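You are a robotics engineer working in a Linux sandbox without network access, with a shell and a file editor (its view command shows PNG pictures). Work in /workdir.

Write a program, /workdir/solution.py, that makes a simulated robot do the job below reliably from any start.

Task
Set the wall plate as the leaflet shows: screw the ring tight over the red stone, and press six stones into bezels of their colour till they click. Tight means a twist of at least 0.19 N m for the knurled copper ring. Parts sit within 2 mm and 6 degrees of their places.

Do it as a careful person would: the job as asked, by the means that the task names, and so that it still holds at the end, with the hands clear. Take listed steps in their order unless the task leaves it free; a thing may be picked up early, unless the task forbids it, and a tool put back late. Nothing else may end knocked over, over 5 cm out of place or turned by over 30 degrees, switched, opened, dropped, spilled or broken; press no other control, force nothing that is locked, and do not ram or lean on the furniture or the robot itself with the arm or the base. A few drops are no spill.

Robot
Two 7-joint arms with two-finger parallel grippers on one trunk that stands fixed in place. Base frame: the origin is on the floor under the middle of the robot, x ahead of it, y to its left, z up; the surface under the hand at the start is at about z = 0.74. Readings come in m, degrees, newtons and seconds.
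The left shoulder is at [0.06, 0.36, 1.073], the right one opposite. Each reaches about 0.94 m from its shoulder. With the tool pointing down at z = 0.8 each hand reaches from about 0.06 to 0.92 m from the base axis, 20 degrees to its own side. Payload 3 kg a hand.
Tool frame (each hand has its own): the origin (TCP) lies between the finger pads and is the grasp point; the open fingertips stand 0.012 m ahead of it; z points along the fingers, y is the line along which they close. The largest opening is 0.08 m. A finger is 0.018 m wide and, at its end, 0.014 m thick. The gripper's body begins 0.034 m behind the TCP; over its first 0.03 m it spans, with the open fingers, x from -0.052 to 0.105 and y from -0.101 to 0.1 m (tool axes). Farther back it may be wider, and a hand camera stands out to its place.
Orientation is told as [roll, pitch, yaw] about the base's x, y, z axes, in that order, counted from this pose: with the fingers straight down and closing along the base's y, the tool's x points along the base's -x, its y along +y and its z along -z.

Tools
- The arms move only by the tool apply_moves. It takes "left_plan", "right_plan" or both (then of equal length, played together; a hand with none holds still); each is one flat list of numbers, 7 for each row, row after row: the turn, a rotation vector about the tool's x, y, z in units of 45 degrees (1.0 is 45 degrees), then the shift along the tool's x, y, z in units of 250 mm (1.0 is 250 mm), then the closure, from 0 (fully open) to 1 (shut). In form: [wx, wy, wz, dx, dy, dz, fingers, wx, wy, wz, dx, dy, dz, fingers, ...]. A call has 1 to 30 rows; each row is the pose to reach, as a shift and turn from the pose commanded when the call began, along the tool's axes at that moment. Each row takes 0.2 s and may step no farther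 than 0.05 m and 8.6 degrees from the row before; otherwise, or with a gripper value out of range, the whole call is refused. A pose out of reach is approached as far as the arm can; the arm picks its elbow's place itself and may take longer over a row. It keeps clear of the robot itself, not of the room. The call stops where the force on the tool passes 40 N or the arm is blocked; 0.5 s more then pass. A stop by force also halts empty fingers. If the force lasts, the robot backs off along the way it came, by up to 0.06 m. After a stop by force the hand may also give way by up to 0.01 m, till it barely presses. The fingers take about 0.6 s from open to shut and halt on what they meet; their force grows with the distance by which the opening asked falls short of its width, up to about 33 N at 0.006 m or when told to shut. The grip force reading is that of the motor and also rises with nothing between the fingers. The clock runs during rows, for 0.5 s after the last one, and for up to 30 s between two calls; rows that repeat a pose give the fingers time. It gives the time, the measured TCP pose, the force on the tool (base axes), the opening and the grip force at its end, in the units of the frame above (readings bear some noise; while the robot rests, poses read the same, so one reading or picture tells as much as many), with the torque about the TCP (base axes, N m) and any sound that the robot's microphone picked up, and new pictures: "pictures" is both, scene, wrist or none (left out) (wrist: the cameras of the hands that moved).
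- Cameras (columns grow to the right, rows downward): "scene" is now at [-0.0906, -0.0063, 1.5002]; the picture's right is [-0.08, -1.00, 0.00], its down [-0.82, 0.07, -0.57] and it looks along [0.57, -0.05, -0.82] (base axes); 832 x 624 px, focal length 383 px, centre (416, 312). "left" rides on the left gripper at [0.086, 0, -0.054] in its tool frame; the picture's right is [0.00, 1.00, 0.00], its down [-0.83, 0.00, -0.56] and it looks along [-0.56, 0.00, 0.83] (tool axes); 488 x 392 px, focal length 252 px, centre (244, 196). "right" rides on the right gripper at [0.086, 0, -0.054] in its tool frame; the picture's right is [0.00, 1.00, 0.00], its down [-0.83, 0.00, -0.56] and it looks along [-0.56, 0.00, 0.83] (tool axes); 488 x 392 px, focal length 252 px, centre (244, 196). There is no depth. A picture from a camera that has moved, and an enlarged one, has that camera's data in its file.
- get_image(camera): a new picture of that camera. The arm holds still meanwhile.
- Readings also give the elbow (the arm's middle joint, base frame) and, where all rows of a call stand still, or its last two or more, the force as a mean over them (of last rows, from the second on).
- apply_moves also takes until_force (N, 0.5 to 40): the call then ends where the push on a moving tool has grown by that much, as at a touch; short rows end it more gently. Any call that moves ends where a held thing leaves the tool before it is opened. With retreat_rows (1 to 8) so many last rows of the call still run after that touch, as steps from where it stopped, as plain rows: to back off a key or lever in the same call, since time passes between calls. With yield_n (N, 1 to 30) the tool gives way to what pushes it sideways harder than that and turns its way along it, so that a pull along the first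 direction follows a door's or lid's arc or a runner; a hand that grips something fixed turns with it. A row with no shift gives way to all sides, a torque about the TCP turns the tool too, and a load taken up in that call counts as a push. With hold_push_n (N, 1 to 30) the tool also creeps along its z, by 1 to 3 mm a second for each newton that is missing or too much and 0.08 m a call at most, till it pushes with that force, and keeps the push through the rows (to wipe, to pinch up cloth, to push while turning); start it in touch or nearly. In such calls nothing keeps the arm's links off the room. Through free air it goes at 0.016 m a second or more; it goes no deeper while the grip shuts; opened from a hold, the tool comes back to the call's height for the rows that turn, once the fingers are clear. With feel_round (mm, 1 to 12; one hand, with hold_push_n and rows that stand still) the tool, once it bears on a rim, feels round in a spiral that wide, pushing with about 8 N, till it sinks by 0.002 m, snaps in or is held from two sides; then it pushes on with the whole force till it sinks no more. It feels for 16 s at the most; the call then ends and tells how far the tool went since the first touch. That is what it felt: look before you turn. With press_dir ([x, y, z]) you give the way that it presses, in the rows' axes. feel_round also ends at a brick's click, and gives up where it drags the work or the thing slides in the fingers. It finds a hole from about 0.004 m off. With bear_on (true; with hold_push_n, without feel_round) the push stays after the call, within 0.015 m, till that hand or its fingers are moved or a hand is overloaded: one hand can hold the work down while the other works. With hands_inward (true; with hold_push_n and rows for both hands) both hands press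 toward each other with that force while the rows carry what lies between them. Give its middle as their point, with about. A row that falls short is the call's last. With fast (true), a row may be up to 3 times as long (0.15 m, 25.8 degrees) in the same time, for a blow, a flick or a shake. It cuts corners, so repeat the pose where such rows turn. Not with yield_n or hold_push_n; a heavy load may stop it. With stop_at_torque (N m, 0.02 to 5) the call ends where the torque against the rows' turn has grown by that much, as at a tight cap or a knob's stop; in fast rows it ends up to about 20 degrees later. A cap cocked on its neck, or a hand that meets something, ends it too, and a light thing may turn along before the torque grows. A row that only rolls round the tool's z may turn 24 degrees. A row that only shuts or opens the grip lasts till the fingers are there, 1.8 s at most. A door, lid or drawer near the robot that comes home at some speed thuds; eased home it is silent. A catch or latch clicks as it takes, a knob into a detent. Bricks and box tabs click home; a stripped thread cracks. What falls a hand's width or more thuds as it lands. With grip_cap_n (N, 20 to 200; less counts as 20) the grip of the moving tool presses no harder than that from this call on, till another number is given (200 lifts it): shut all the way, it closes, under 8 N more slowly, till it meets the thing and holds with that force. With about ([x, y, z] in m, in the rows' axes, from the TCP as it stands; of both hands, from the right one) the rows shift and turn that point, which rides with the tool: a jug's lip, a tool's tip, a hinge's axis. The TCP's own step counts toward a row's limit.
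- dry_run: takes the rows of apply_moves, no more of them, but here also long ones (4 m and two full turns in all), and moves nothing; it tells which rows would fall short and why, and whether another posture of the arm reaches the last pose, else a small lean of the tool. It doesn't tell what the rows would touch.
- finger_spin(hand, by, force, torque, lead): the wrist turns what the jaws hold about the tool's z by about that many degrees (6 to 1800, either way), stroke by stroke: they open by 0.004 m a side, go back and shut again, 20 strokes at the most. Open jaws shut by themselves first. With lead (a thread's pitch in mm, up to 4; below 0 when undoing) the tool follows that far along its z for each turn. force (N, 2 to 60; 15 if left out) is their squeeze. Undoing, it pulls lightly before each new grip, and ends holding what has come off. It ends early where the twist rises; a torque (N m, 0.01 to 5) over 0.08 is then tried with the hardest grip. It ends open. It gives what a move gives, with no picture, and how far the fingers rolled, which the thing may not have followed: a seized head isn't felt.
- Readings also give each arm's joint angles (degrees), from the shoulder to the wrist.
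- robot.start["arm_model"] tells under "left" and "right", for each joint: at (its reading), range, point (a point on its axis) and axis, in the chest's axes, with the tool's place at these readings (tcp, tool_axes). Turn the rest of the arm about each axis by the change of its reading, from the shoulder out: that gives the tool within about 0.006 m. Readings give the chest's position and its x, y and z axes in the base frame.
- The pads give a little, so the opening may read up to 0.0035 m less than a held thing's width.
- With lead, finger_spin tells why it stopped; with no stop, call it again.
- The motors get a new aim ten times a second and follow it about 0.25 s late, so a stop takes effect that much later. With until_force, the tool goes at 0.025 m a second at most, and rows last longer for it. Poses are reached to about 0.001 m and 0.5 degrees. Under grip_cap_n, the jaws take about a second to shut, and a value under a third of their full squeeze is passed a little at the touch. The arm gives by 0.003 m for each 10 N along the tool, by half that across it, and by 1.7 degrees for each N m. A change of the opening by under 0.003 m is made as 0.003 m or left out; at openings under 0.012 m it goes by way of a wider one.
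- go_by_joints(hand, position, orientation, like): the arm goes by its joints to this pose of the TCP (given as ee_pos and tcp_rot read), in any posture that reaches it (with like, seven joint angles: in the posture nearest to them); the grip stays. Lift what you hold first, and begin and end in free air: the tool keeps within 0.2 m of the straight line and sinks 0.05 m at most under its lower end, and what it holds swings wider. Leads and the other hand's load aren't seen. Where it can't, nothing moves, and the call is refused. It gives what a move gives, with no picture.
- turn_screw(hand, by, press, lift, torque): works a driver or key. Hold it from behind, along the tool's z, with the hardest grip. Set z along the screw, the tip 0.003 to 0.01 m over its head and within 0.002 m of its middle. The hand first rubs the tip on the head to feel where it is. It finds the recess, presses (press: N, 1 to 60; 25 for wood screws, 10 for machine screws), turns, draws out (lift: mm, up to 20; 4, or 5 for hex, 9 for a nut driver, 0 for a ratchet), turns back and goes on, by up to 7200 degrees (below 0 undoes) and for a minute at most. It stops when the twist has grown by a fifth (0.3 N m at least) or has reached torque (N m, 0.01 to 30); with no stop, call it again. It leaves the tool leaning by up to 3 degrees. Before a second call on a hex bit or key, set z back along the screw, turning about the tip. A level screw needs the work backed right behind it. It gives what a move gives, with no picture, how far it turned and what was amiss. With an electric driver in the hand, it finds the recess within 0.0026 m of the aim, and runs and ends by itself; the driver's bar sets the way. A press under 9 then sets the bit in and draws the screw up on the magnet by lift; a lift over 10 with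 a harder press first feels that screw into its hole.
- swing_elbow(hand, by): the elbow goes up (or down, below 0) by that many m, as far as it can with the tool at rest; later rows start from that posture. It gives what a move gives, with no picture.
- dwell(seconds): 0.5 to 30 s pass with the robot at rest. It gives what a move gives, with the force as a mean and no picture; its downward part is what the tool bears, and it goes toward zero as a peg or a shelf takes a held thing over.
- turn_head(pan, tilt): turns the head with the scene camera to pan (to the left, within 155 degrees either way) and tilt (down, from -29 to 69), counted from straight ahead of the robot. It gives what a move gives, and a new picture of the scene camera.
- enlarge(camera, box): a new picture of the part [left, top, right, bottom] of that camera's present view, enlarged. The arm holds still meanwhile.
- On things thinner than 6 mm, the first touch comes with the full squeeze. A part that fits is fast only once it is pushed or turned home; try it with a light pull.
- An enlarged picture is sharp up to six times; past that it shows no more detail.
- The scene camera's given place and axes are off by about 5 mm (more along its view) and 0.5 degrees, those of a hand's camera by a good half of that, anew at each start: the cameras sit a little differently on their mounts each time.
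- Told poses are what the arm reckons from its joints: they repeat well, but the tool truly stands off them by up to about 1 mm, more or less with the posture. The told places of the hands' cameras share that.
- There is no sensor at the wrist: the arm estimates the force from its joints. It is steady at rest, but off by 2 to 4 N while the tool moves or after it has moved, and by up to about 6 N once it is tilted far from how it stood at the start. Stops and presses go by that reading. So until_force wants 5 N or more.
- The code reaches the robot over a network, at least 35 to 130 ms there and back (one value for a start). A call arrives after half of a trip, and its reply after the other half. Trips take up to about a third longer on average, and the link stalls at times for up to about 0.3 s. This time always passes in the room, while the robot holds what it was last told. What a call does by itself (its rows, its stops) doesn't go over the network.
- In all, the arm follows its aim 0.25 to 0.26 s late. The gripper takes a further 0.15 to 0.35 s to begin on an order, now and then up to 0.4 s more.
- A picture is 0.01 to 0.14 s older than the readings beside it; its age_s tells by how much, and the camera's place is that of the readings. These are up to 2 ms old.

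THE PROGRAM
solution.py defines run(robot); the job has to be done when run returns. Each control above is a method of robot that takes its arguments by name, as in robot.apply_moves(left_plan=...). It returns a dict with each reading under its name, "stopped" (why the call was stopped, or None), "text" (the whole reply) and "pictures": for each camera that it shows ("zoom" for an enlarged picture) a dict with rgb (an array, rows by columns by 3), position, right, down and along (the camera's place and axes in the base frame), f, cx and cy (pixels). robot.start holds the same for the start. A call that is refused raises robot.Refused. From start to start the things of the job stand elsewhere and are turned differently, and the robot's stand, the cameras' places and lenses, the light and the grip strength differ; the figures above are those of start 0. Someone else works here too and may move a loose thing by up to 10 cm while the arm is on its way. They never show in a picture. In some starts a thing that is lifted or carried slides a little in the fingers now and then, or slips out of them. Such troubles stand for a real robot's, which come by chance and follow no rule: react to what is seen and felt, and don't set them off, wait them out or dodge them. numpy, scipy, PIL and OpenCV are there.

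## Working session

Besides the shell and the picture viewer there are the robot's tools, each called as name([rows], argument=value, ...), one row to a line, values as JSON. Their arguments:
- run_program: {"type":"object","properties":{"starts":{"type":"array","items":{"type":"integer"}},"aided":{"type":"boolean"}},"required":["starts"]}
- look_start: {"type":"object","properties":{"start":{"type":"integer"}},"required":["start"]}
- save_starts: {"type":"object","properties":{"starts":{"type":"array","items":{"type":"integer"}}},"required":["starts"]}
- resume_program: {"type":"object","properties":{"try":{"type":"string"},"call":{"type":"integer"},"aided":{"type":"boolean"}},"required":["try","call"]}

Start 0 reads:
clock: 0.0
left_ee_pos: [0.5643, 0.2067, 1.0282]
left_tcp_rot: [0.0, 0.1, 0.1]
left_wrist_force: [0.0, 0.0, 0.0]
left_ft_torque: [0.0, 0.0, 0.0]
left_opening: 0.08
left_grip_force: 0.0
left_joint angles: [10.3, -0.7, 6.6, 126.0, 0.1, 54.8, 16.9]
left_elbow: [0.135, 0.3371, 1.39]
right_ee_pos: [0.5742, -0.2273, 1.0541]
right_tcp_rot: [0.0, 0.0, 0.0]
right_wrist_force: [0.0, 0.0, 0.0]
right_ft_torque: [0.0, 0.0, 0.0]
right_opening: 0.08
right_grip_force: 0.0
right_joint angles: [8.1, -1.9, 6.3, 123.4, 0.2, 58.5, 14.3]
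right_elbow: [0.13, -0.341, 1.392]
chest position: [-0.0, -0.0001, 1.0729]
chest axes: [[1.0, 0.0004, 0.0], [-0.0004, 1.0, 0.0], [0.0, 0.0, 1.0]]
head pan, tilt: [-4.8, 55.4]
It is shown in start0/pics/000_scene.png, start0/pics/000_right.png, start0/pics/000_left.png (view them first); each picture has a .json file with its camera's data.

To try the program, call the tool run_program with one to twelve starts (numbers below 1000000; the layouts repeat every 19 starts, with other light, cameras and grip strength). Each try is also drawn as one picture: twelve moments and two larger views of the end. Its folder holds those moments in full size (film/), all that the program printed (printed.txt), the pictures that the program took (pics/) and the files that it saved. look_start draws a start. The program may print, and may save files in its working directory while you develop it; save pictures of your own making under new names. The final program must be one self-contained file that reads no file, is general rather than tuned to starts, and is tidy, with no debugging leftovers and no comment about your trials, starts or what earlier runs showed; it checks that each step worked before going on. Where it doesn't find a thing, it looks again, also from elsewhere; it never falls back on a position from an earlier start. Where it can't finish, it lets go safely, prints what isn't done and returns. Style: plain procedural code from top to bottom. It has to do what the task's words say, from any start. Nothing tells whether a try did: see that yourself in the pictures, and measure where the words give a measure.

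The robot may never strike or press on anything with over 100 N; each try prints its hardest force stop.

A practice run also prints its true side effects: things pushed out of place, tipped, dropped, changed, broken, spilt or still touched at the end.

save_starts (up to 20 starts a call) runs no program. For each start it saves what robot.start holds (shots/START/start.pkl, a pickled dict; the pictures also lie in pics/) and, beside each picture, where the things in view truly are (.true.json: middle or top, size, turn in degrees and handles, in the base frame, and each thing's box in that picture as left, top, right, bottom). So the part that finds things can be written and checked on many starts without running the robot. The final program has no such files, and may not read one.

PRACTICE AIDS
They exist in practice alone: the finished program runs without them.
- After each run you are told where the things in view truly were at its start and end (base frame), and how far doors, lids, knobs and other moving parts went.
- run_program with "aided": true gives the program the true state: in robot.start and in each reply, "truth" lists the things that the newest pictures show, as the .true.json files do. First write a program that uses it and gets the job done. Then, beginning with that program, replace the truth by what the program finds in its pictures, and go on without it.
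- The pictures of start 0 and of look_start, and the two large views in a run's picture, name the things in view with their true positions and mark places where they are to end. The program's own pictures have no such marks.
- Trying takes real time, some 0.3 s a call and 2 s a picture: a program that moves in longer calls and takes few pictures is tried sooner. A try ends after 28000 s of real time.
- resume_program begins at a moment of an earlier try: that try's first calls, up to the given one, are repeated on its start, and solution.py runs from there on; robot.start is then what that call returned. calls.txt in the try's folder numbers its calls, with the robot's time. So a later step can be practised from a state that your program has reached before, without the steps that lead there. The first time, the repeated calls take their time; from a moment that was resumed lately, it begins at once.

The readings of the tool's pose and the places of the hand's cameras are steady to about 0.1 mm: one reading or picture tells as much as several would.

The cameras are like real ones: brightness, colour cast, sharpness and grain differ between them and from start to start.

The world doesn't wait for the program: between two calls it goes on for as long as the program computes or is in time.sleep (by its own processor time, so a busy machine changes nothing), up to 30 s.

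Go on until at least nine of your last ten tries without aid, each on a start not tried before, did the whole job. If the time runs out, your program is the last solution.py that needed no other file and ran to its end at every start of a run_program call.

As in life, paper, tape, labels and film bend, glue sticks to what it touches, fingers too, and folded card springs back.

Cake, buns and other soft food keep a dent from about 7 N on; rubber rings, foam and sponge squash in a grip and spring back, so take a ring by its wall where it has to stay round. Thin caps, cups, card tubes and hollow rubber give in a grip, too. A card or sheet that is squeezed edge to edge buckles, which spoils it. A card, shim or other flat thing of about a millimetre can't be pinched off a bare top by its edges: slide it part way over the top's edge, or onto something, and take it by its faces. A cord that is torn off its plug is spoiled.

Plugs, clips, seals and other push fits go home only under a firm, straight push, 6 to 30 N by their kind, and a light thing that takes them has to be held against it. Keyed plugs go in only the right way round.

```bash
cd /workdir; ls -laR . | head -50; cat start0/pics/*.json; nproc; python3 -V
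```

```text
.:
total 16
drwxr-xr-x  4 agent agent 4096 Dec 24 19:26 .
drwxr-xr-x 22 root  root  4096 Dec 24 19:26 ..
drwxr-xr-x  2 agent agent 4096 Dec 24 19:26 pics
drwxr-xr-x  3 agent agent 4096 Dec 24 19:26 start0

./pics:
total 8
drwxr-xr-x 2 agent agent 4096 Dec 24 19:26 .
drwxr-xr-x 4 agent agent 4096 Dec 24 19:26 ..

./start0:
total 12
drwxr-xr-x 3 agent agent 4096 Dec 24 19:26 .
drwxr-xr-x 4 agent agent 4096 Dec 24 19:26 ..
drwxr-xr-x 2 agent agent 4096 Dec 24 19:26 pics

./start0/pics:
total 1280
drwxr-xr-x 2 agent agent   4096 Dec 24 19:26 .
drwxr-xr-x 3 agent agent   4096 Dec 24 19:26 ..
-rw-r--r-- 1 agent agent    193 Jan  1  1970 000_left.json
-rw-r--r-- 1 agent agent 274050 Jan  1  1970 000_left.png
-rw-r--r-- 1 agent agent    195 Jan  1  1970 000_right.json
-rw-r--r-- 1 agent agent 264673 Jan  1  1970 000_right.png
-rw-r--r-- 1 agent agent    201 Jan  1  1970 000_scene.json
-rw-r--r-- 1 agent agent 747961 Jan  1  1970 000_scene.png
{"position": [0.4788, 0.207, 1.0829], "right": [0.0003, 1.0, 0.0001], "down": [0.828, -0.0003, 0.5607], "along": [0.5607, -0.0001, -0.828], "f": 251.8, "cx": 244.0, "cy": 196.0, "age_s": 0.047}{"position": [0.4883, -0.2276, 1.1088], "right": [0.001, 1.0, -0.0004], "down": [0.8271, -0.0006, 0.562], "along": [0.562, -0.0008, -0.8271], "f": 251.8, "cx": 244.0, "cy": 196.0, "age_s": 0.044}{"position": [-0.0906, -0.0063, 1.5002], "right": [-0.0837, -0.9965, 0.0], "down": [-0.8207, 0.0689, -0.5672], "along": [0.5652, -0.0474, -0.8236], "f": 383.1, "cx": 416.0, "cy": 312.0, "age_s": 0.029}2
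Python 3.13.15
```

View /workdir/start0/pics/000_scene.png

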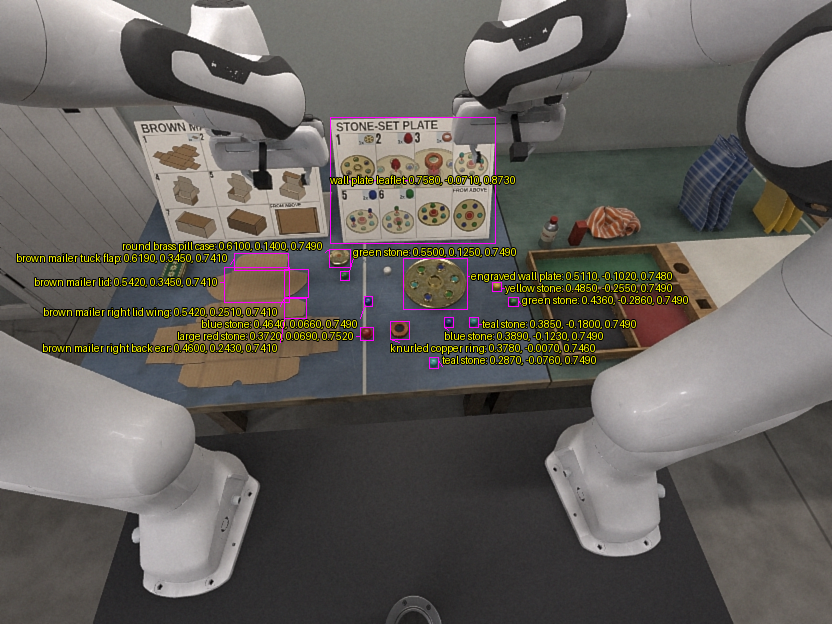

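View /workdir/start0/pics/000_right.png

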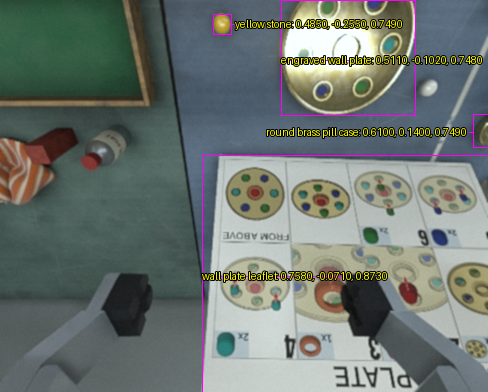

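View /workdir/start0/pics/000_left.png

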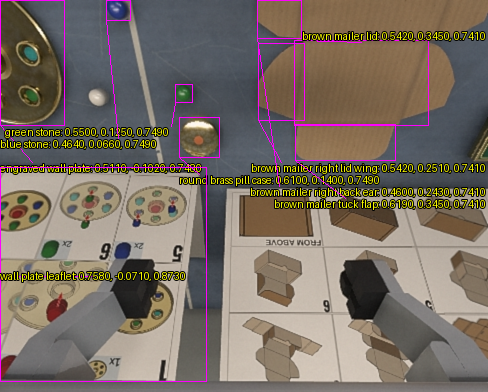

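save_starts(starts=[0,1,2,3,4,5,6,7,8,9,10,11,12,13,14,15,16,17,18])

```text
shots/0: start.pkl, pics/000_scene.true.json, pics/000_right.true.json, pics/000_left.true.json
shots/1: start.pkl, pics/000_scene.true.json, pics/000_right.true.json, pics/000_left.true.json
shots/2: start.pkl, pics/000_scene.true.json, pics/000_right.true.json, pics/000_left.true.json
shots/3: start.pkl, pics/000_scene.true.json, pics/000_right.true.json, pics/000_left.true.json
shots/4: start.pkl, pics/000_scene.true.json, pics/000_right.true.json, pics/000_left.true.json
shots/5: start.pkl, pics/000_scene.true.json, pics/000_right.true.json, pics/000_left.true.json
shots/6: start.pkl, pics/000_scene.true.json, pics/000_right.true.json, pics/000_left.true.json
shots/7: start.pkl, pics/000_scene.true.json, pics/000_right.true.json, pics/000_left.true.json
shots/8: start.pkl, pics/000_scene.true.json, pics/000_right.true.json, pics/000_left.true.json
shots/9: start.pkl, pics/000_scene.true.json, pics/000_right.true.json, pics/000_left.true.json
shots/10: start.pkl, pics/000_scene.true.json, pics/000_right.true.json, pics/000_left.true.json
shots/11: start.pkl, pics/000_scene.true.json, pics/000_right.true.json, pics/000_left.true.json
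shots/12: start.pkl, pics/000_scene.true.json, pics/000_right.true.json, pics/000_left.true.json
shots/13: start.pkl, pics/000_scene.true.json, pics/000_right.true.json, pics/000_left.true.json
shots/14: start.pkl, pics/000_scene.true.json, pics/000_right.true.json, pics/000_left.true.json
shots/15: start.pkl, pics/000_scene.true.json, pics/000_right.true.json, pics/000_left.true.json
shots/16: start.pkl, pics/000_scene.true.json, pics/000_right.true.json, pics/000_left.true.json
shots/17: start.pkl, pics/000_scene.true.json, pics/000_right.true.json, pics/000_left.true.json
shots/18: start.pkl, pics/000_scene.true.json, pics/000_right.true.json, pics/000_left.true.json
```

```bash
cd /workdir; ls shots/0 shots/0/pics; cat shots/0/pics/000_scene.true.json; python3 -c "
import pickle
s=pickle.load(open('shots/0/start.pkl','rb'))
for k,v in s.items():
    if k!='pictures': print(k,':',v)
print({k:{a:(b if a!='rgb' else b.shape) for a,b in v.items()} for k,v in s['pictures'].items()})
"
```

```text
shots/0:
pics
start.pkl

shots/0/pics:
000_left.json
000_left.png
000_left.true.json
000_right.json
000_right.png
000_right.true.json
000_scene.json
000_scene.png
000_scene.true.json
{"time_s": 0.0, "things": [{"name": "engraved wall plate", "centre": [0.511, -0.102, 0.748], "size": [0.16, 0.16, 0.016], "yaw": -84.0, "tilt": 0, "foot_top_z": [0.74, 0.756], "box": [403, 258, 467, 309]}, {"name": "large red stone", "centre": [0.372, 0.069, 0.752], "size": [0.028, 0.028, 0.024], "yaw": 44.0, "tilt": 0, "foot_top_z": [0.74, 0.764], "box": [360, 327, 373, 340]}, {"name": "teal stone", "centre": [0.287, -0.076, 0.749], "size": [0.02, 0.02, 0.019], "yaw": -89.0, "tilt": 0, "foot_top_z": [0.74, 0.759], "box": [429, 357, 438, 368]}, {"name": "blue stone", "centre": [0.389, -0.123, 0.749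], "size": [0.02, 0.02, 0.019], "yaw": 11.0, "tilt": 0, "foot_top_z": [0.74, 0.759], "box": [444, 317, 453, 327]}, {"name": "green stone", "centre": [0.55, 0.125, 0.749], "size": [0.02, 0.02, 0.019], "yaw": -24.0, "tilt": 0, "foot_top_z": [0.74, 0.759], "box": [340, 271, 349, 280]}, {"name": "teal stone", "centre": [0.385, -0.18, 0.749], "size": [0.02, 0.02, 0.019], "yaw": 104.0, "tilt": 0, "foot_top_z": [0.74, 0.759], "box": [469, 317, 478, 327]}, {"name": "blue stone", "centre": [0.464, 0.066, 0.749], "size": [0.02, 0.02, 0.019], "yaw": 170.0, "tilt": 0, "foot_top_z": [0.74, 0.759], "box": [364, 296, 372, 306]}, {"name": "green stone", "centre": [0.436, -0.286, 0.749], "size": [0.02, 0.02, 0.019], "yaw": 160.0, "tilt": 0, "foot_top_z": [0.74, 0.759], "box": [508, 297, 518, 306]}, {"name": "knurled copper ring", "centre": [0.378, -0.007, 0.746], "size": [0.042, 0.041, 0.012], "yaw": -168.0, "tilt": 0, "foot_top_z": [0.74, 0.752], "box": [390, 321, 409, 339]}, {"name": "brown mailer right lid wing", "centre": [0.542, 0.251, 0.741], "handles": [[0.552, 0.229, 0.741]], "moves": "turns", "axis": [-1.0, 0.0, 0.0], "pivot": [0.541, 0.273, 0.741], "now": 0.0, "shut_open": [90.0, 0.0], "box": [284, 269, 308, 297]}, {"name": "round brass pill case", "centre": [0.61, 0.14, 0.749], "size": [0.054, 0.054, 0.018], "yaw": -90.0, "tilt": 0, "foot_top_z": [0.74, 0.758], "box": [329, 249, 350, 267]}, {"name": "brown mailer right back ear", "centre": [0.46, 0.243, 0.741], "handles": [[0.457, 0.226, 0.741]], "moves": "turns", "axis": [-1.0, 0.0, 0.0], "pivot": [0.463, 0.265, 0.741], "now": 0.0, "shut_open": [90.0, 0.0], "box": [284, 298, 306, 318]}, {"name": "yellow stone", "centre": [0.485, -0.255, 0.749], "size": [0.02, 0.02, 0.019], "yaw": -90.0, "tilt": 0, "foot_top_z": [0.74, 0.759],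 "box": [492, 282, 501, 291]}, {"name": "brown mailer lid", "centre": [0.542, 0.345, 0.741], "moves": "turns", "axis": [0.0, -1.0, 0.0], "pivot": [0.492, 0.345, 0.741], "now": -0.0, "shut_open": [90.0, 0.0], "box": [224, 267, 289, 302]}, {"name": "brown mailer tuck flap", "centre": [0.619, 0.345, 0.741], "handles": [[0.638, 0.345, 0.741]], "moves": "turns", "axis": [0.0, -1.0, 0.0], "pivot": [0.592, 0.345, 0.741], "now": -0.0, "shut_open": [90.0, 0.0], "box": [234, 253, 288, 270]}, {"name": "wall plate leaflet", "centre": [0.758, -0.071, 0.873], "size": [0.4, 0.193, 0.265], "yaw": -92.0, "tilt": 0, "foot_top_z": [0.74, 1.005], "box": [330, 117, 495, 243]}]}stopped : None
text : clock: 0.0
left_ee_pos: [0.5643, 0.2067, 1.0282]
left_tcp_rot: [0.0, 0.1, 0.1]
left_wrist_force: [0.0, 0.0, 0.0]
left_ft_torque: [0.0, 0.0, 0.0]
left_opening: 0.08
left_grip_force: 0.0
left_joint angles: [10.3, -0.7, 6.6, 126.0, 0.1, 54.8, 16.9]
left_elbow: [0.135, 0.3371, 1.39]
right_ee_pos: [0.5742, -0.2273, 1.0541]
right_tcp_rot: [0.0, 0.0, 0.0]
right_wrist_force: [0.0, 0.0, 0.0]
right_ft_torque: [0.0, 0.0, 0.0]
right_opening: 0.08
right_grip_force: 0.0
right_joint angles: [8.1, -1.9, 6.3, 123.4, 0.2, 58.5, 14.3]
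right_elbow: [0.13, -0.341, 1.392]
chest position: [-0.0, -0.0001, 1.0729]
chest axes: [[1.0, 0.0004, 0.0], [-0.0004, 1.0, 0.0], [0.0, 0.0, 1.0]]
head pan, tilt: [-4.8, 55.4]
clock : 0.0
left_ee_pos : [0.5643, 0.2067, 1.0282]
left_tcp_rot : [0.0, 0.1, 0.1]
left_wrist_force : [0.0, 0.0, 0.0]
left_ft_torque : [0.0, 0.0, 0.0]
left_opening : 0.08
left_grip_force : 0.0
left_joint angles : [10.3, -0.7, 6.6, 126.0, 0.1, 54.8, 16.9]
left_elbow : [0.135, 0.3371, 1.39]
right_ee_pos : [0.5742, -0.2273, 1.0541]
right_tcp_rot : [0.0, 0.0, 0.0]
right_wrist_force : [0.0, 0.0, 0.0]
right_ft_torque : [0.0, 0.0, 0.0]
right_opening : 0.08
right_grip_force : 0.0
right_joint angles : [8.1, -1.9, 6.3, 123.4, 0.2, 58.5, 14.3]
right_elbow : [0.13, -0.341, 1.392]
chest position : [-0.0, -0.0001, 1.0729]
chest axes : [[1.0, 0.0004, 0.0], [-0.0004, 1.0, 0.0], [0.0, 0.0, 1.0]]
head pan, tilt : [-4.8, 55.4]
arm_model : {'left': {'at': [10.25, -0.74, 6.65, 126.04, 0.1, 54.78, 16.88], 'range': [[-164.0, 164.0], [-99.0, 99.0], [-164.0, 164.0], [6.0, 174.0], [-164.0, 164.0], [-33.0, 179.0], [-209.0, 119.0]], 'point': [[0.06, 0.36, 0.0], [0.06, 0.36, 0.0], [0.056, 0.3607, 0.316], [0.1349, 0.3367, 0.317], [0.4805, 0.232, 0.1624], [0.4805, 0.232, 0.1624], [0.5645, 0.2066, 0.0553]], 'axis': [[0.0, 0.0, -1.0], [0.178, 0.984, 0.0], [0.0126, -0.0023, -0.9999], [0.2907, 0.9568, 0.0015], [-0.781, 0.2364, 0.578], [0.2898, 0.9571, 0.0001], [0.0015, -0.0006, 1.0]], 'slides': [False, False, False, False, False, False, False], 'tcp': [0.5644, 0.2066, -0.0447], 'tool_axes': [[-1.0, -0.0005, 0.0015], [-0.0005, 1.0, 0.0006], [-0.0015, 0.0006, -1.0]]}, 'right': {'at': [8.12, -1.87, 6.3, 123.36, 0.24, 58.47, 14.3], 'range': [[-164.0, 164.0], [-99.0, 99.0], [-164.0, 164.0], [6.0, 174.0], [-164.0, 164.0], [-33.0, 179.0], [-209.0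, 119.0]], 'point': [[0.06, -0.36, 0.0], [0.06, -0.36, 0.0], [0.0498, -0.3615, 0.3158], [0.1297, -0.3409, 0.3185], [0.4887, -0.2492, 0.1882], [0.4887, -0.2492, 0.1882], [0.574, -0.2275, 0.0812]], 'axis': [[0.0, 0.0, 1.0], [-0.1412, 0.99, 0.0], [-0.0322, -0.0046, 0.9995], [-0.2488, 0.9685, -0.0036], [0.8263, 0.2104, -0.5225], [-0.2467, 0.9691, 0.0], [0.0004, 0.0001, -1.0]], 'slides': [False, False, False, False, False, False, False], 'tcp': [0.574, -0.2274, -0.0188], 'tool_axes': [[-1.0, 0.0003, -0.0004], [0.0003, 1.0, 0.0001], [0.0004, 0.0001, -1.0]]}}
{'scene': {'position': array([-0.0906, -0.0063,  1.5002]), 'right': array([-0.0837, -0.9965,  0.    ]), 'down': array([-0.8207,  0.0689, -0.5672]), 'along': array([ 0.5652, -0.0474, -0.8236]), 'f': 383.1, 'cx': 416.0, 'cy': 312.0, 'age_s': 0.029, 'rgb': (624, 832, 3)}, 'right': {'position': array([ 0.4883, -0.2276,  1.1088]), 'right': array([ 1.e-03,  1.e+00, -4.e-04]), 'down': array([ 8.271e-01, -6.000e-04,  5.620e-01]), 'along': array([ 5.620e-01, -8.000e-04, -8.271e-01]), 'f': 251.8, 'cx': 244.0, 'cy': 196.0, 'age_s': 0.044, 'rgb': (392, 488, 3)}, 'left': {'position': array([0.4788, 0.207 , 1.0829]), 'right': array([3.e-04, 1.e+00, 1.e-04]), 'down': array([ 8.280e-01, -3.000e-04,  5.607e-01]), 'along': array([ 5.607e-01, -1.000e-04, -8.280e-01]), 'f': 251.8, 'cx': 244.0, 'cy': 196.0, 'age_s': 0.047, 'rgb': (392, 488, 3)}}
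```

```bash
cd /workdir; mkdir -p v; python3 -c "
import json,pickle
from PIL import Image
import numpy as np
for i in range(19):
    t=json.load(open(f'shots/{i}/pics/000_scene.true.json'))['things']
    s=pickle.load(open(f'shots/{i}/start.pkl','rb'))
    print('---',i,s['left_ee_pos'],s['right_ee_pos'],s['head pan, tilt'],s['pictures']['scene']['position'],s['pictures']['scene']['f'],s['pictures']['left']['f'])
    print('; '.join(f\"{x['name']} {x['centre']} {x.get('size') if not 'stone' in x['name'] or 'red' in x['name'] else ''}\" for x in t if 'mailer' not in x['name']))
ims=[pickle.load(open(f'shots/{i}/start.pkl','rb'))['pictures']['scene']['rgb'] for i in range(19)]
for k in range(5):
    a=[ims[min(j,18)] for j in range(4*k,4*k+4)]
    Image.fromarray(np.vstack([np.hstack(a[:2]),np.hstack(a[2:])])).save(f'v/m{k}.png')
"
```

```text
--- 0 [0.5643, 0.2067, 1.0282] [0.5742, -0.2273, 1.0541] [-4.8, 55.4] [-0.0906 -0.0063  1.5002] 383.1 251.8
engraved wall plate [0.511, -0.102, 0.748] [0.16, 0.16, 0.016]; large red stone [0.372, 0.069, 0.752] [0.028, 0.028, 0.024]; teal stone [0.287, -0.076, 0.749] ; blue stone [0.389, -0.123, 0.749] ; green stone [0.55, 0.125, 0.749] ; teal stone [0.385, -0.18, 0.749] ; blue stone [0.464, 0.066, 0.749] ; green stone [0.436, -0.286, 0.749] ; knurled copper ring [0.378, -0.007, 0.746] [0.042, 0.041, 0.012]; round brass pill case [0.61, 0.14, 0.749] [0.054, 0.054, 0.018]; yellow stone [0.485, -0.255, 0.749] ; wall plate leaflet [0.758, -0.071, 0.873] [0.4, 0.193, 0.265]
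--- 1 [0.6674, 0.1622, 1.0466] [0.5818, -0.3389, 1.0504] [1.2, 54.4] [-8.9200e-02  1.5000e-03  1.5016e+00] 331.0 251.8
engraved wall plate [0.553, -0.078, 0.748] [0.16, 0.16, 0.016]; large red stone [0.424, -0.082, 0.752] [0.028, 0.028, 0.024]; teal stone [0.483, 0.117, 0.749] ; blue stone [0.555, 0.042, 0.749] ; green stone [0.42, 0.041, 0.749] ; teal stone [0.397, 0.114, 0.749] ; blue stone [0.401, -0.035, 0.749] ; green stone [0.611, -0.241, 0.749] ; knurled copper ring [0.378, -0.177, 0.746] [0.042, 0.041, 0.012]; polish flask [0.675, -0.367, 0.787] [0.036, 0.036, 0.094]; round brass pill case [0.66, 0.19, 0.749] [0.054, 0.054, 0.018]; rouge stick [0.675, -0.447, 0.775] [0.026, 0.026, 0.07]; white stone [0.605, 0.065, 0.749] ; yellow stone [0.535, -0.205, 0.749] ; wall plate leaflet [0.795, -0.055, 0.873] [0.4, 0.193, 0.265]
--- 2 [0.517, 0.1621, 1.0092] [0.6413, -0.259, 1.0825] [2.3, 56.8] [-0.0919  0.0028  1.4984] 390.6 251.8
engraved wall plate [0.447, 0.001, 0.748] [0.16, 0.16, 0.016]; large red stone [0.355, 0.159, 0.752] [0.028, 0.028, 0.024]; teal stone [0.275, 0.14, 0.749] ; blue stone [0.369, -0.123, 0.749] ; green stone [0.326, 0.085, 0.749] ; teal stone [0.281, 0.037, 0.749] ; blue stone [0.537, -0.176, 0.749] ; green stone [0.368, -0.176, 0.749] ; knurled copper ring [0.316, -0.097, 0.746] [0.042, 0.041, 0.012]; white stone [0.555, 0.115, 0.749] ; round brass pill case [0.61, 0.24, 0.749] [0.054, 0.054, 0.018]; wall plate leaflet [0.7, -0.01, 0.873] [0.4, 0.193, 0.265]; polish flask [0.625, -0.317, 0.787] [0.036, 0.036, 0.094]
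--- 3 [0.5025, 0.239, 1.0513] [0.5183, -0.1971, 0.9848] [-15.7, 57.7] [-0.0955 -0.0192  1.4973] 355.0 251.8
engraved wall plate [0.485, -0.02, 0.748] [0.16, 0.16, 0.016]; large red stone [0.362, 0.122, 0.752] [0.028, 0.028, 0.024]; teal stone [0.339, 0.075, 0.749] ; blue stone [0.532, -0.178, 0.749] ; green stone [0.38, 0.047, 0.749] ; teal stone [0.559, -0.131, 0.749] ; blue stone [0.283, -0.05, 0.749] ; green stone [0.411, -0.128, 0.749] ; knurled copper ring [0.32, -0.11, 0.746] [0.042, 0.041, 0.012]; yellow stone [0.485, -0.155, 0.749] ; polish flask [0.625, -0.317, 0.787] [0.036, 0.036, 0.094]; rouge stick [0.625, -0.397, 0.775] [0.026, 0.026, 0.07]; round brass pill case [0.61, 0.24, 0.749] [0.054, 0.054, 0.018]; wall plate leaflet [0.736, -0.015, 0.873] [0.4, 0.193, 0.265]; white stone [0.555, 0.115, 0.749] 
--- 4 [0.6531, 0.0247, 1.0248] [0.5732, -0.3895, 1.0628] [-11.5, 56.1] [-0.0925 -0.0146  1.4994] 325.8 251.8
engraved wall plate [0.5, -0.141, 0.748] [0.16, 0.16, 0.016]; large red stone [0.362, -0.062, 0.752] [0.028, 0.028, 0.024]; teal stone [0.273, -0.008, 0.749] ; blue stone [0.355, -0.219, 0.749] ; green stone [0.267, -0.265, 0.749] ; teal stone [0.318, -0.29, 0.749] ; blue stone [0.435, 0.08, 0.749] ; green stone [0.561, -0.267, 0.749] ; knurled copper ring [0.342, -0.156, 0.746] [0.042, 0.041, 0.012]; wall plate leaflet [0.76, -0.082, 0.873] [0.4, 0.193, 0.265]; polish flask [0.625, -0.417, 0.787] [0.036, 0.036, 0.094]; white stone [0.555, 0.015, 0.749] ; round brass pill case [0.61, 0.14, 0.749] [0.054, 0.054, 0.018]; rouge stick [0.625, -0.497, 0.775] [0.026, 0.026, 0.07]; yellow stone [0.485, -0.255, 0.749] 
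--- 5 [0.5066, 0.3058, 1.0664] [0.4783, -0.0783, 0.9903] [10.3, 57.1] [-0.0933  0.0127  1.4981] 358.6 251.8
engraved wall plate [0.46, 0.028, 0.748] [0.16, 0.16, 0.016]; large red stone [0.284, 0.049, 0.752] [0.028, 0.028, 0.024]; teal stone [0.443, 0.176, 0.749] ; blue stone [0.331, -0.133, 0.749] ; green stone [0.604, -0.127, 0.749] ; teal stone [0.326, -0.025, 0.749] ; blue stone [0.386, 0.179, 0.749] ; green stone [0.593, 0.067, 0.749] ; knurled copper ring [0.287, 0.16, 0.746] [0.042, 0.041, 0.012]; yellow stone [0.485, -0.105, 0.749] ; polish flask [0.625, -0.267, 0.787] [0.036, 0.036, 0.094]; wall plate leaflet [0.738, 0.037, 0.873] [0.4, 0.193, 0.265]; round brass pill case [0.61, 0.29, 0.749] [0.054, 0.054, 0.018]
--- 6 [0.5843, 0.2544, 0.9964] [0.6307, -0.2637, 0.9905] [0.0, 54.8] [-8.9600e-02 -1.0000e-04  1.5009e+00] 376.1 251.8
engraved wall plate [0.451, 0.017, 0.748] [0.16, 0.16, 0.016]; large red stone [0.34, 0.185, 0.752] [0.028, 0.028, 0.024]; teal stone [0.531, 0.163, 0.749] ; blue stone [0.601, -0.193, 0.749] ; green stone [0.45, -0.154, 0.749] ; teal stone [0.301, -0.061, 0.749] ; blue stone [0.388, 0.171, 0.749] ; green stone [0.497, -0.163, 0.749] ; knurled copper ring [0.351, -0.144, 0.746] [0.042, 0.041, 0.012]; polish flask [0.675, -0.317, 0.787] [0.036, 0.036, 0.094]; rouge stick [0.675, -0.397, 0.775] [0.026, 0.026, 0.07]; round brass pill case [0.66, 0.24, 0.749] [0.054, 0.054, 0.018]; yellow stone [0.535, -0.155, 0.749] ; white stone [0.605, 0.115, 0.749] 
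--- 7 [0.5438, 0.2318, 0.9966] [0.5563, -0.2385, 1.0681] [-11.5, 55.7] [-0.0921 -0.0147  1.4998] 319.7 251.8
engraved wall plate [0.444, -0.121, 0.748] [0.16, 0.16, 0.016]; large red stone [0.311, -0.169, 0.752] [0.028, 0.028, 0.024]; teal stone [0.393, 0.007, 0.749] ; blue stone [0.29, -0.123, 0.749] ; green stone [0.555, 0.072, 0.749] ; teal stone [0.244, -0.265, 0.749] ; blue stone [0.432, 0.044, 0.749] ; green stone [0.309, -0.293, 0.749] ; knurled copper ring [0.37, 0.061, 0.746] [0.042, 0.041, 0.012]; round brass pill case [0.61, 0.14, 0.749] [0.054, 0.054, 0.018]
--- 8 [0.4897, 0.317, 1.0319] [0.504, -0.1764, 1.0589] [5.1, 56.3] [-0.0916  0.0065  1.499 ] 371.9 251.8
engraved wall plate [0.468, 0.051, 0.748] [0.16, 0.16, 0.016]; large red stone [0.383, 0.199, 0.752] [0.028, 0.028, 0.024]; teal stone [0.348, -0.017, 0.749] ; blue stone [0.326, 0.183, 0.749] ; green stone [0.312, -0.067, 0.749] ; teal stone [0.298, 0.086, 0.749] ; blue stone [0.312, 0.045, 0.749] ; green stone [0.343, -0.114, 0.749] ; knurled copper ring [0.495, 0.228, 0.746] [0.042, 0.041, 0.012]; round brass pill case [0.61, 0.29, 0.749] [0.054, 0.054, 0.018]; polish flask [0.625, -0.267, 0.787] [0.036, 0.036, 0.094]
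--- 9 [0.607, 0.1181, 1.041] [0.4254, -0.3183, 1.0179] [7.2, 62.5] [-0.0991  0.0082  1.4916] 431.8 251.8
engraved wall plate [0.549, -0.082, 0.748] [0.16, 0.16, 0.016]; large red stone [0.433, 0.074, 0.752] [0.028, 0.028, 0.024]; teal stone [0.43, -0.02, 0.749] ; blue stone [0.363, -0.045, 0.749] ; green stone [0.306, 0.012, 0.749] ; teal stone [0.389, 0.006, 0.749] ; blue stone [0.49, -0.201, 0.749] ; green stone [0.589, -0.211, 0.749] ; knurled copper ring [0.342, -0.17, 0.746] [0.042, 0.041, 0.012]; white stone [0.605, 0.065, 0.749] ; round brass pill case [0.66, 0.19, 0.749] [0.054, 0.054, 0.018]; yellow stone [0.535, -0.205, 0.749] ; wall plate leaflet [0.795, -0.054, 0.873] [0.4, 0.193, 0.265]; polishing caddy [0.47, -0.497, 0.758] [0.394, 0.304, 0.036]; polish flask [0.675, -0.367, 0.787] [0.036, 0.036, 0.094]
--- 10 [0.5389, 0.1674, 1.0056] [0.6441, -0.2345, 1.0176] [-3.3, 57.0] [-0.0922 -0.0042  1.4982] 377.5 251.8
engraved wall plate [0.462, -0.036, 0.748] [0.16, 0.16, 0.016]; large red stone [0.365, -0.191, 0.752] [0.028, 0.028, 0.024]; teal stone [0.466, -0.191, 0.749] ; blue stone [0.422, 0.084, 0.749] ; green stone [0.343, 0.109, 0.749] ; teal stone [0.296, 0.113, 0.749] ; blue stone [0.309, -0.023, 0.749] ; green stone [0.473, 0.076, 0.749] ; knurled copper ring [0.54, 0.167, 0.746] [0.042, 0.041, 0.012]; polish flask [0.625, -0.317, 0.787] [0.036, 0.036, 0.094]; white stone [0.555, 0.115, 0.749] ; round brass pill case [0.61, 0.24, 0.749] [0.054, 0.054, 0.018]; rouge stick [0.625, -0.397, 0.775] [0.026, 0.026, 0.07]; wall plate leaflet [0.714, -0.02, 0.873] [0.4, 0.193, 0.265]
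--- 11 [0.5205, 0.174, 1.0082] [0.5373, -0.2863, 1.0705] [-16.9, 59.0] [-0.0973 -0.0203  1.4957] 393.3 251.8
engraved wall plate [0.601, -0.056, 0.748] [0.16, 0.16, 0.016]; large red stone [0.452, -0.154, 0.752] [0.028, 0.028, 0.024]; teal stone [0.454, 0.141, 0.749] ; blue stone [0.66, -0.23, 0.749] ; green stone [0.542, 0.1, 0.749] ; teal stone [0.419, -0.106, 0.749] ; blue stone [0.373, -0.139, 0.749] ; green stone [0.519, -0.174, 0.749] ; knurled copper ring [0.383, -0.043, 0.746] [0.042, 0.041, 0.012]; white stone [0.655, 0.065, 0.749] 
--- 12 [0.4816, 0.06, 1.0088] [0.5394, -0.3599, 1.0361] [-8.1, 54.7] [-0.0903 -0.0105  1.5011] 354.7 251.8
engraved wall plate [0.527, -0.115, 0.748] [0.16, 0.16, 0.016]; large red stone [0.296, -0.164, 0.752] [0.028, 0.028, 0.024]; teal stone [0.317, -0.032, 0.749] ; blue stone [0.414, -0.119, 0.749] ; green stone [0.345, 0.06, 0.749] ; teal stone [0.392, 0.012, 0.749] ; blue stone [0.39, -0.22, 0.749] ; green stone [0.367, -0.17, 0.749] ; knurled copper ring [0.322, -0.277, 0.746] [0.042, 0.041, 0.012]; white stone [0.605, 0.015, 0.749] ; polish flask [0.675, -0.417, 0.787] [0.036, 0.036, 0.094]; yellow stone [0.535, -0.255, 0.749] ; rouge stick [0.675, -0.497, 0.775] [0.026, 0.026, 0.07]
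--- 13 [0.5051, 0.2437, 1.0653] [0.5968, -0.1234, 1.0069] [-4.0, 54.5] [-0.0896 -0.0052  1.5013] 376.3 251.8
engraved wall plate [0.521, -0.017, 0.748] [0.16, 0.16, 0.016]; large red stone [0.365, -0.068, 0.752] [0.028, 0.028, 0.024]; teal stone [0.364, 0.158, 0.749] ; blue stone [0.599, -0.194, 0.749] ; green stone [0.427, 0.127, 0.749] ; teal stone [0.386, -0.136, 0.749] ; blue stone [0.469, 0.185, 0.749] ; green stone [0.354, 0.01, 0.749] ; knurled copper ring [0.315, -0.162, 0.746] [0.042, 0.041, 0.012]; yellow stone [0.535, -0.155, 0.749] ; polish flask [0.675, -0.317, 0.787] [0.036, 0.036, 0.094]; wall plate leaflet [0.804, 0.03, 0.873] [0.4, 0.193, 0.265]
--- 14 [0.4954, 0.1998, 1.0127] [0.5492, -0.2583, 1.0083] [2.9, 57.2] [-0.0924  0.0035  1.4979] 331.5 251.8
engraved wall plate [0.497, 0.004, 0.748] [0.16, 0.16, 0.016]; large red stone [0.375, 0.15, 0.752] [0.028, 0.028, 0.024]; teal stone [0.467, 0.143, 0.749] ; blue stone [0.335, 0.099, 0.749] ; green stone [0.28, 0.087, 0.749] ; teal stone [0.31, -0.176, 0.749] ; blue stone [0.453, -0.111, 0.749] ; green stone [0.379, -0.038, 0.749] ; knurled copper ring [0.289, -0.117, 0.746] [0.042, 0.041, 0.012]; polish flask [0.625, -0.317, 0.787] [0.036, 0.036, 0.094]; rouge stick [0.625, -0.397, 0.775] [0.026, 0.026, 0.07]; white stone [0.555, 0.115, 0.749] ; yellow stone [0.485, -0.155, 0.749] ; round brass pill case [0.61, 0.24, 0.749] [0.054, 0.054, 0.018]
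--- 15 [0.4676, 0.2163, 1.0199] [0.6135, -0.154, 0.9986] [9.1, 57.8] [-0.0939  0.0112  1.4972] 429.1 251.8
engraved wall plate [0.471, 0.054, 0.748] [0.16, 0.16, 0.016]; large red stone [0.304, 0.16, 0.752] [0.028, 0.028, 0.024]; teal stone [0.38, 0.17, 0.749] ; blue stone [0.441, -0.074, 0.749] ; green stone [0.284, 0.093, 0.749] ; teal stone [0.357, -0.129, 0.749] ; blue stone [0.59, -0.041, 0.749] ; green stone [0.4, -0.131, 0.749] ; knurled copper ring [0.277, -0.072, 0.746] [0.042, 0.041, 0.012]; polish flask [0.625, -0.267, 0.787] [0.036, 0.036, 0.094]; wall plate leaflet [0.746, 0.026, 0.873] [0.4, 0.193, 0.265]; yellow stone [0.485, -0.105, 0.749] ; white stone [0.555, 0.165, 0.749] ; rouge stick [0.625, -0.347, 0.775] [0.026, 0.026, 0.07]; round brass pill case [0.61, 0.29, 0.749] [0.054, 0.054, 0.018]
--- 16 [0.5318, 0.3023, 0.9898] [0.5407, -0.1886, 0.9829] [0.8, 55.8] [-9.0800e-02  1.0000e-03  1.4996e+00] 335.4 251.8
engraved wall plate [0.481, 0.001, 0.748] [0.16, 0.16, 0.016]; large red stone [0.499, 0.117, 0.752] [0.028, 0.028, 0.024]; teal stone [0.341, 0.123, 0.749] ; blue stone [0.543, 0.173, 0.749] ; green stone [0.373, -0.145, 0.749] ; teal stone [0.293, 0.144, 0.749] ; blue stone [0.383, 0.181, 0.749] ; green stone [0.353, -0.051, 0.749] ; knurled copper ring [0.334, 0.067, 0.746] [0.042, 0.041, 0.012]; yellow stone [0.485, -0.155, 0.749] ; polish flask [0.625, -0.317, 0.787] [0.036, 0.036, 0.094]; round brass pill case [0.61, 0.24, 0.749] [0.054, 0.054, 0.018]
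--- 17 [0.5058, 0.386, 1.0045] [0.524, -0.032, 1.0839] [6.8, 55.4] [-0.09    0.0088  1.4992] 334.1 251.8
engraved wall plate [0.494, -0.017, 0.748] [0.16, 0.16, 0.016]; large red stone [0.437, 0.181, 0.752] [0.028, 0.028, 0.024]; teal stone [0.347, 0.158, 0.749] ; blue stone [0.342, -0.169, 0.749] ; green stone [0.314, 0.11, 0.749] ; teal stone [0.365, -0.01, 0.749] ; blue stone [0.27, 0.133, 0.749] ; green stone [0.486, 0.138, 0.749] ; knurled copper ring [0.276, 0.198, 0.746] [0.042, 0.041, 0.012]
--- 18 [0.6226, 0.2596, 1.0554] [0.5385, -0.335, 1.0007] [-8.7, 55.1] [-0.0908 -0.0113  1.5006] 337.0 251.8
engraved wall plate [0.465, -0.088, 0.748] [0.16, 0.16, 0.016]; large red stone [0.391, -0.224, 0.752] [0.028, 0.028, 0.024]; teal stone [0.476, 0.037, 0.749] ; blue stone [0.319, 0.015, 0.749] ; green stone [0.347, -0.053, 0.749] ; teal stone [0.407, 0.046, 0.749] ; blue stone [0.34, -0.168, 0.749] ; green stone [0.511, -0.249, 0.749] ; knurled copper ring [0.413, 0.115, 0.746] [0.042, 0.041, 0.012]; polish flask [0.625, -0.367, 0.787] [0.036, 0.036, 0.094]; rouge stick [0.625, -0.447, 0.775] [0.026, 0.026, 0.07]; yellow stone [0.485, -0.205, 0.749] ; round brass pill case [0.61, 0.19, 0.749] [0.054, 0.054, 0.018]
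```

View /workdir/v/m0.png

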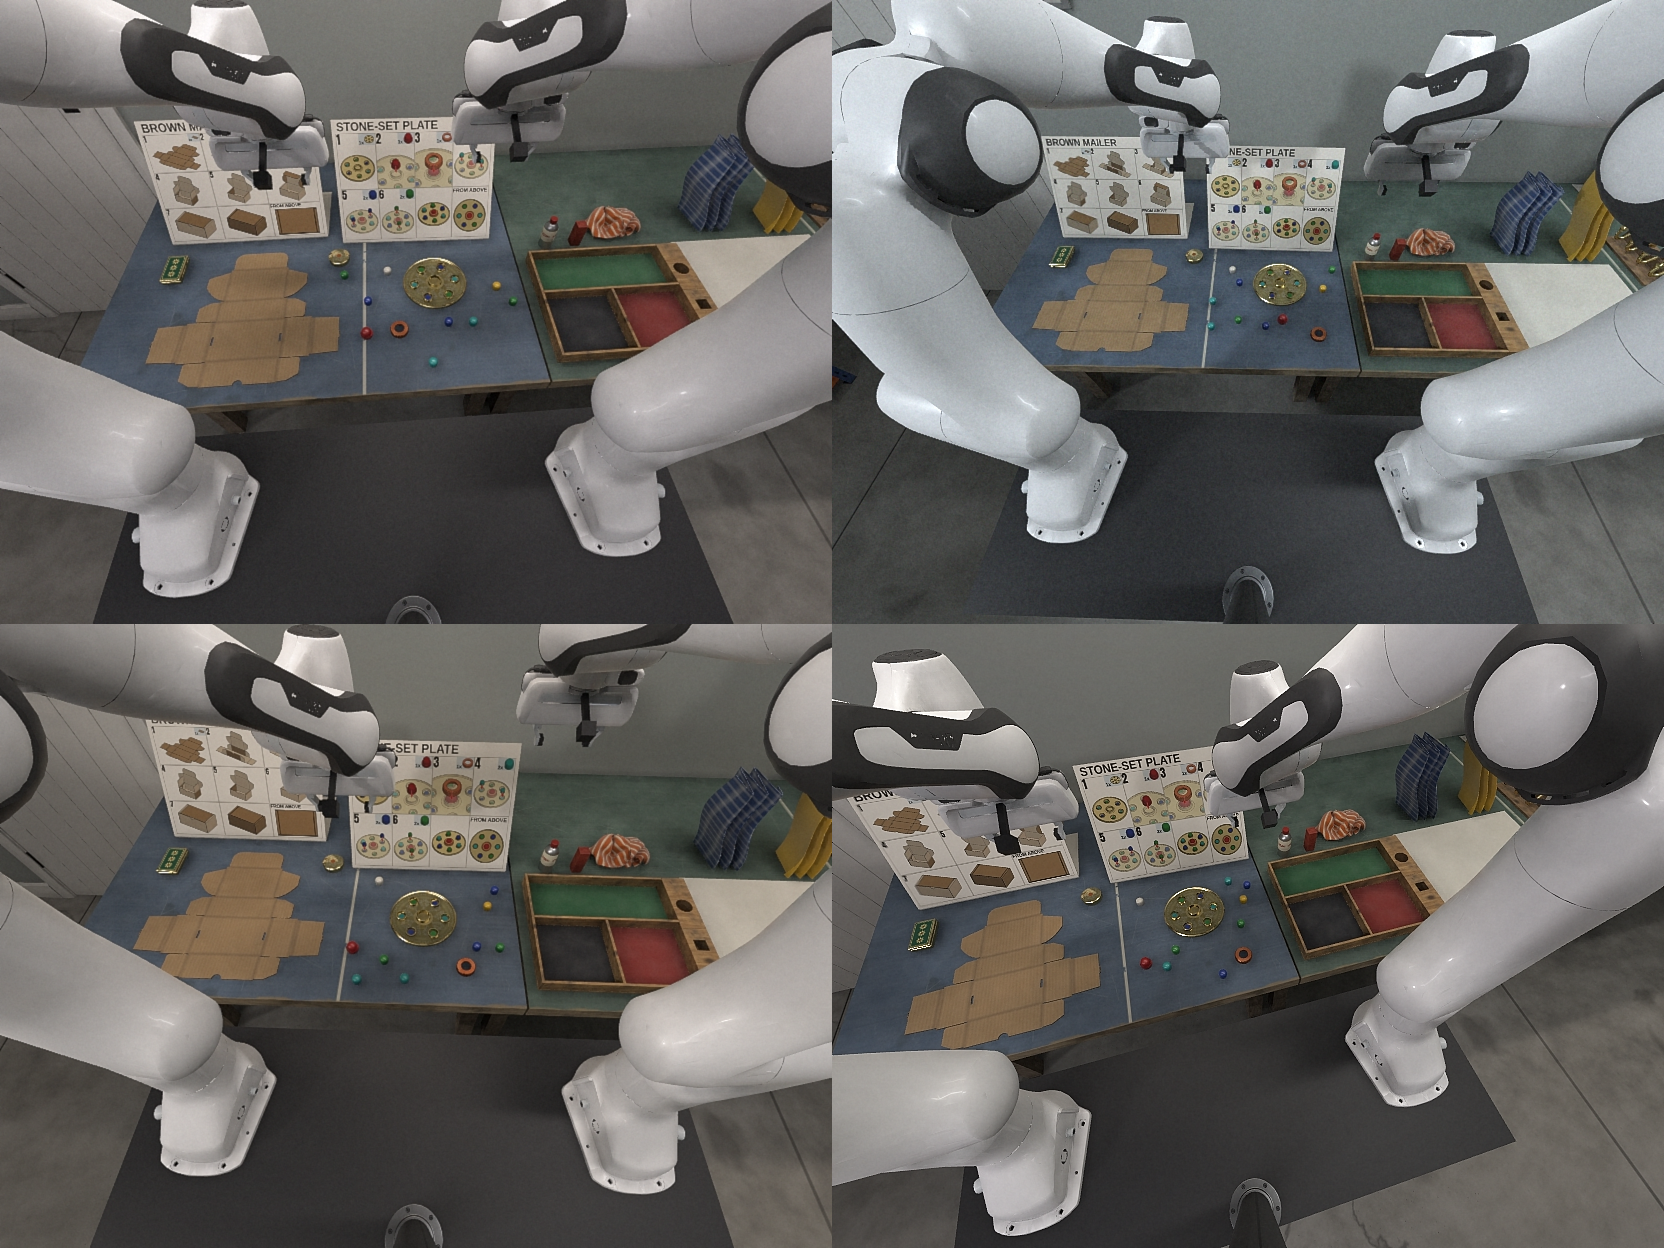

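```bash
cd /workdir; mkdir -p dev; cat > dev/lib0.py <<'EOF'
import numpy as np, cv2, pickle, json
from scipy.spatial.transform import Rotation as Rot
from PIL import Image
R0=np.diag([-1.,1.,-1.])
def rot_of(rpy): return Rot.from_euler('xyz',rpy,degrees=True).as_matrix()@R0
def proj(c,P):
    d=np.asarray(P,float)-c['position']
    z=d@c['along']
    return np.stack([c['cx']+c['f']*(d@c['right'])/z,c['cy']+c['f']*(d@c['down'])/z],-1)
def ray(c,uv):
    uv=np.asarray(uv,float)
    return c['along']+((uv[...,:1]-c['cx'])*c['right']+(uv[...,1:]-c['cy'])*c['down'])/c['f']
def onz(c,uv,z):
    r=ray(c,uv); return c['position']+r*((z-c['position'][2])/r[...,2:])
class S: pass
def init(robot):
    S.robot=robot; S.last=robot.start; S.cmd={}; S.g={}; S.n=0
    for h in('left','right'):
        S.cmd[h]=(np.array(robot.start[h+'_ee_pos']),rot_of(robot.start[h+'_tcp_rot'])); S.g[h]=1-robot.start[h+'_opening']/0.08
def pose(h): return np.array(S.last[h+'_ee_pos']),rot_of(S.last[h+'_tcp_rot'])
def short(r,h): return f"t={r['clock']} p={r[h+'_ee_pos']} r={r[h+'_tcp_rot']} F={r[h+'_wrist_force']} T={r[h+'_ft_torque']} o={r[h+'_opening']} g={r[h+'_grip_force']} stop={r['stopped']}"
def extra(r):
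    return ' | '.join(l for l in r['text'].split('\n') if not l.startswith(('left_','right_','chest','head','clock')))
def move(h,p=None,R=None,g=None,step=0.045,hold=0,**kw):
    p0,Ra=pose(h)
    p=p0 if p is None else np.array(p,float); R=Ra if R is None else R
    if g is not None: S.g[h]=g
    d=Ra.T@(p-p0); w=Rot.from_matrix(Ra.T@R).as_rotvec(degrees=True)
    n=int(max(1,np.ceil(np.linalg.norm(d)/step),np.ceil(np.linalg.norm(w)/8)))
    rows=[]
    for i in list(range(1,n+1))+[n]*hold: rows+=list(w*i/n/45)+list(d*i/n/.25)+[S.g[h]]
    r=getattr(S.robot,'apply_moves')(**{h+'_plan':[float(x) for x in rows]},**kw); S.last=r
    print('move',h,np.round(p,4),short(r,h),extra(r))
    return r
def save(name,c):
    Image.fromarray(c['rgb']).save(name+'.png'); pickle.dump(c,open(name+'.pkl','wb'))
def zoom(cam,box,name):
    r=S.robot.enlarge(camera=cam,box=[int(round(x)) for x in box]); c=r['pictures']['zoom']; save(name,c); print(name,c['rgb'].shape,c['f'],c['cx'],c['cy'],extra(r)); return c
def pic(cam,name):
    r=S.robot.get_image(camera=cam); c=r['pictures'][cam]; save(name,c); return c
def things(r,name): return [t for t in r['truth'] if name in t['name']]
def down(yaw=0,pitch=0): return Rot.from_euler('z',yaw,degrees=True).as_matrix()@Rot.from_euler('y',pitch,degrees=True).as_matrix()@R0
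EOF
cat dev/lib0.py - > solution.py <<'EOF'
def run(robot):
    init(robot)
    st=robot.start
    print(type(st['truth']), str(st['truth'])[:1500])
    T=st['truth'] if isinstance(st['truth'],list) else st['truth']['things']
    move('right',[0.45,-0.38,1.05],down())
    move('left',[0.45,0.38,1.05],down())
    c=pic('scene','scene')
    zoom('scene',[325,110,500,248],'leaf')
    zoom('scene',[330,125,420,190],'leaf1')
    zoom('scene',[405,125,500,190],'leaf2')
    zoom('scene',[330,180,420,245],'leaf3')
    zoom('scene',[405,180,500,245],'leaf4')
    zoom('scene',[385,245,485,320],'plate')
    zoom('scene',[320,240,540,380],'all')
    move('right',[0.50,-0.102,0.87],down())
    c=pic('right','r1')
    zoom('right',[100,0,388,230],'r1z')
    move('right',[0.37,0.03,0.81],down())
    c=pic('right','r2')
    zoom('right',[100,30,388,260],'r2z')
    move('right',[0.55,-0.07,0.92],down(0,-30))
    c=pic('right','r3')
EOF
```

```text
(no output)
```

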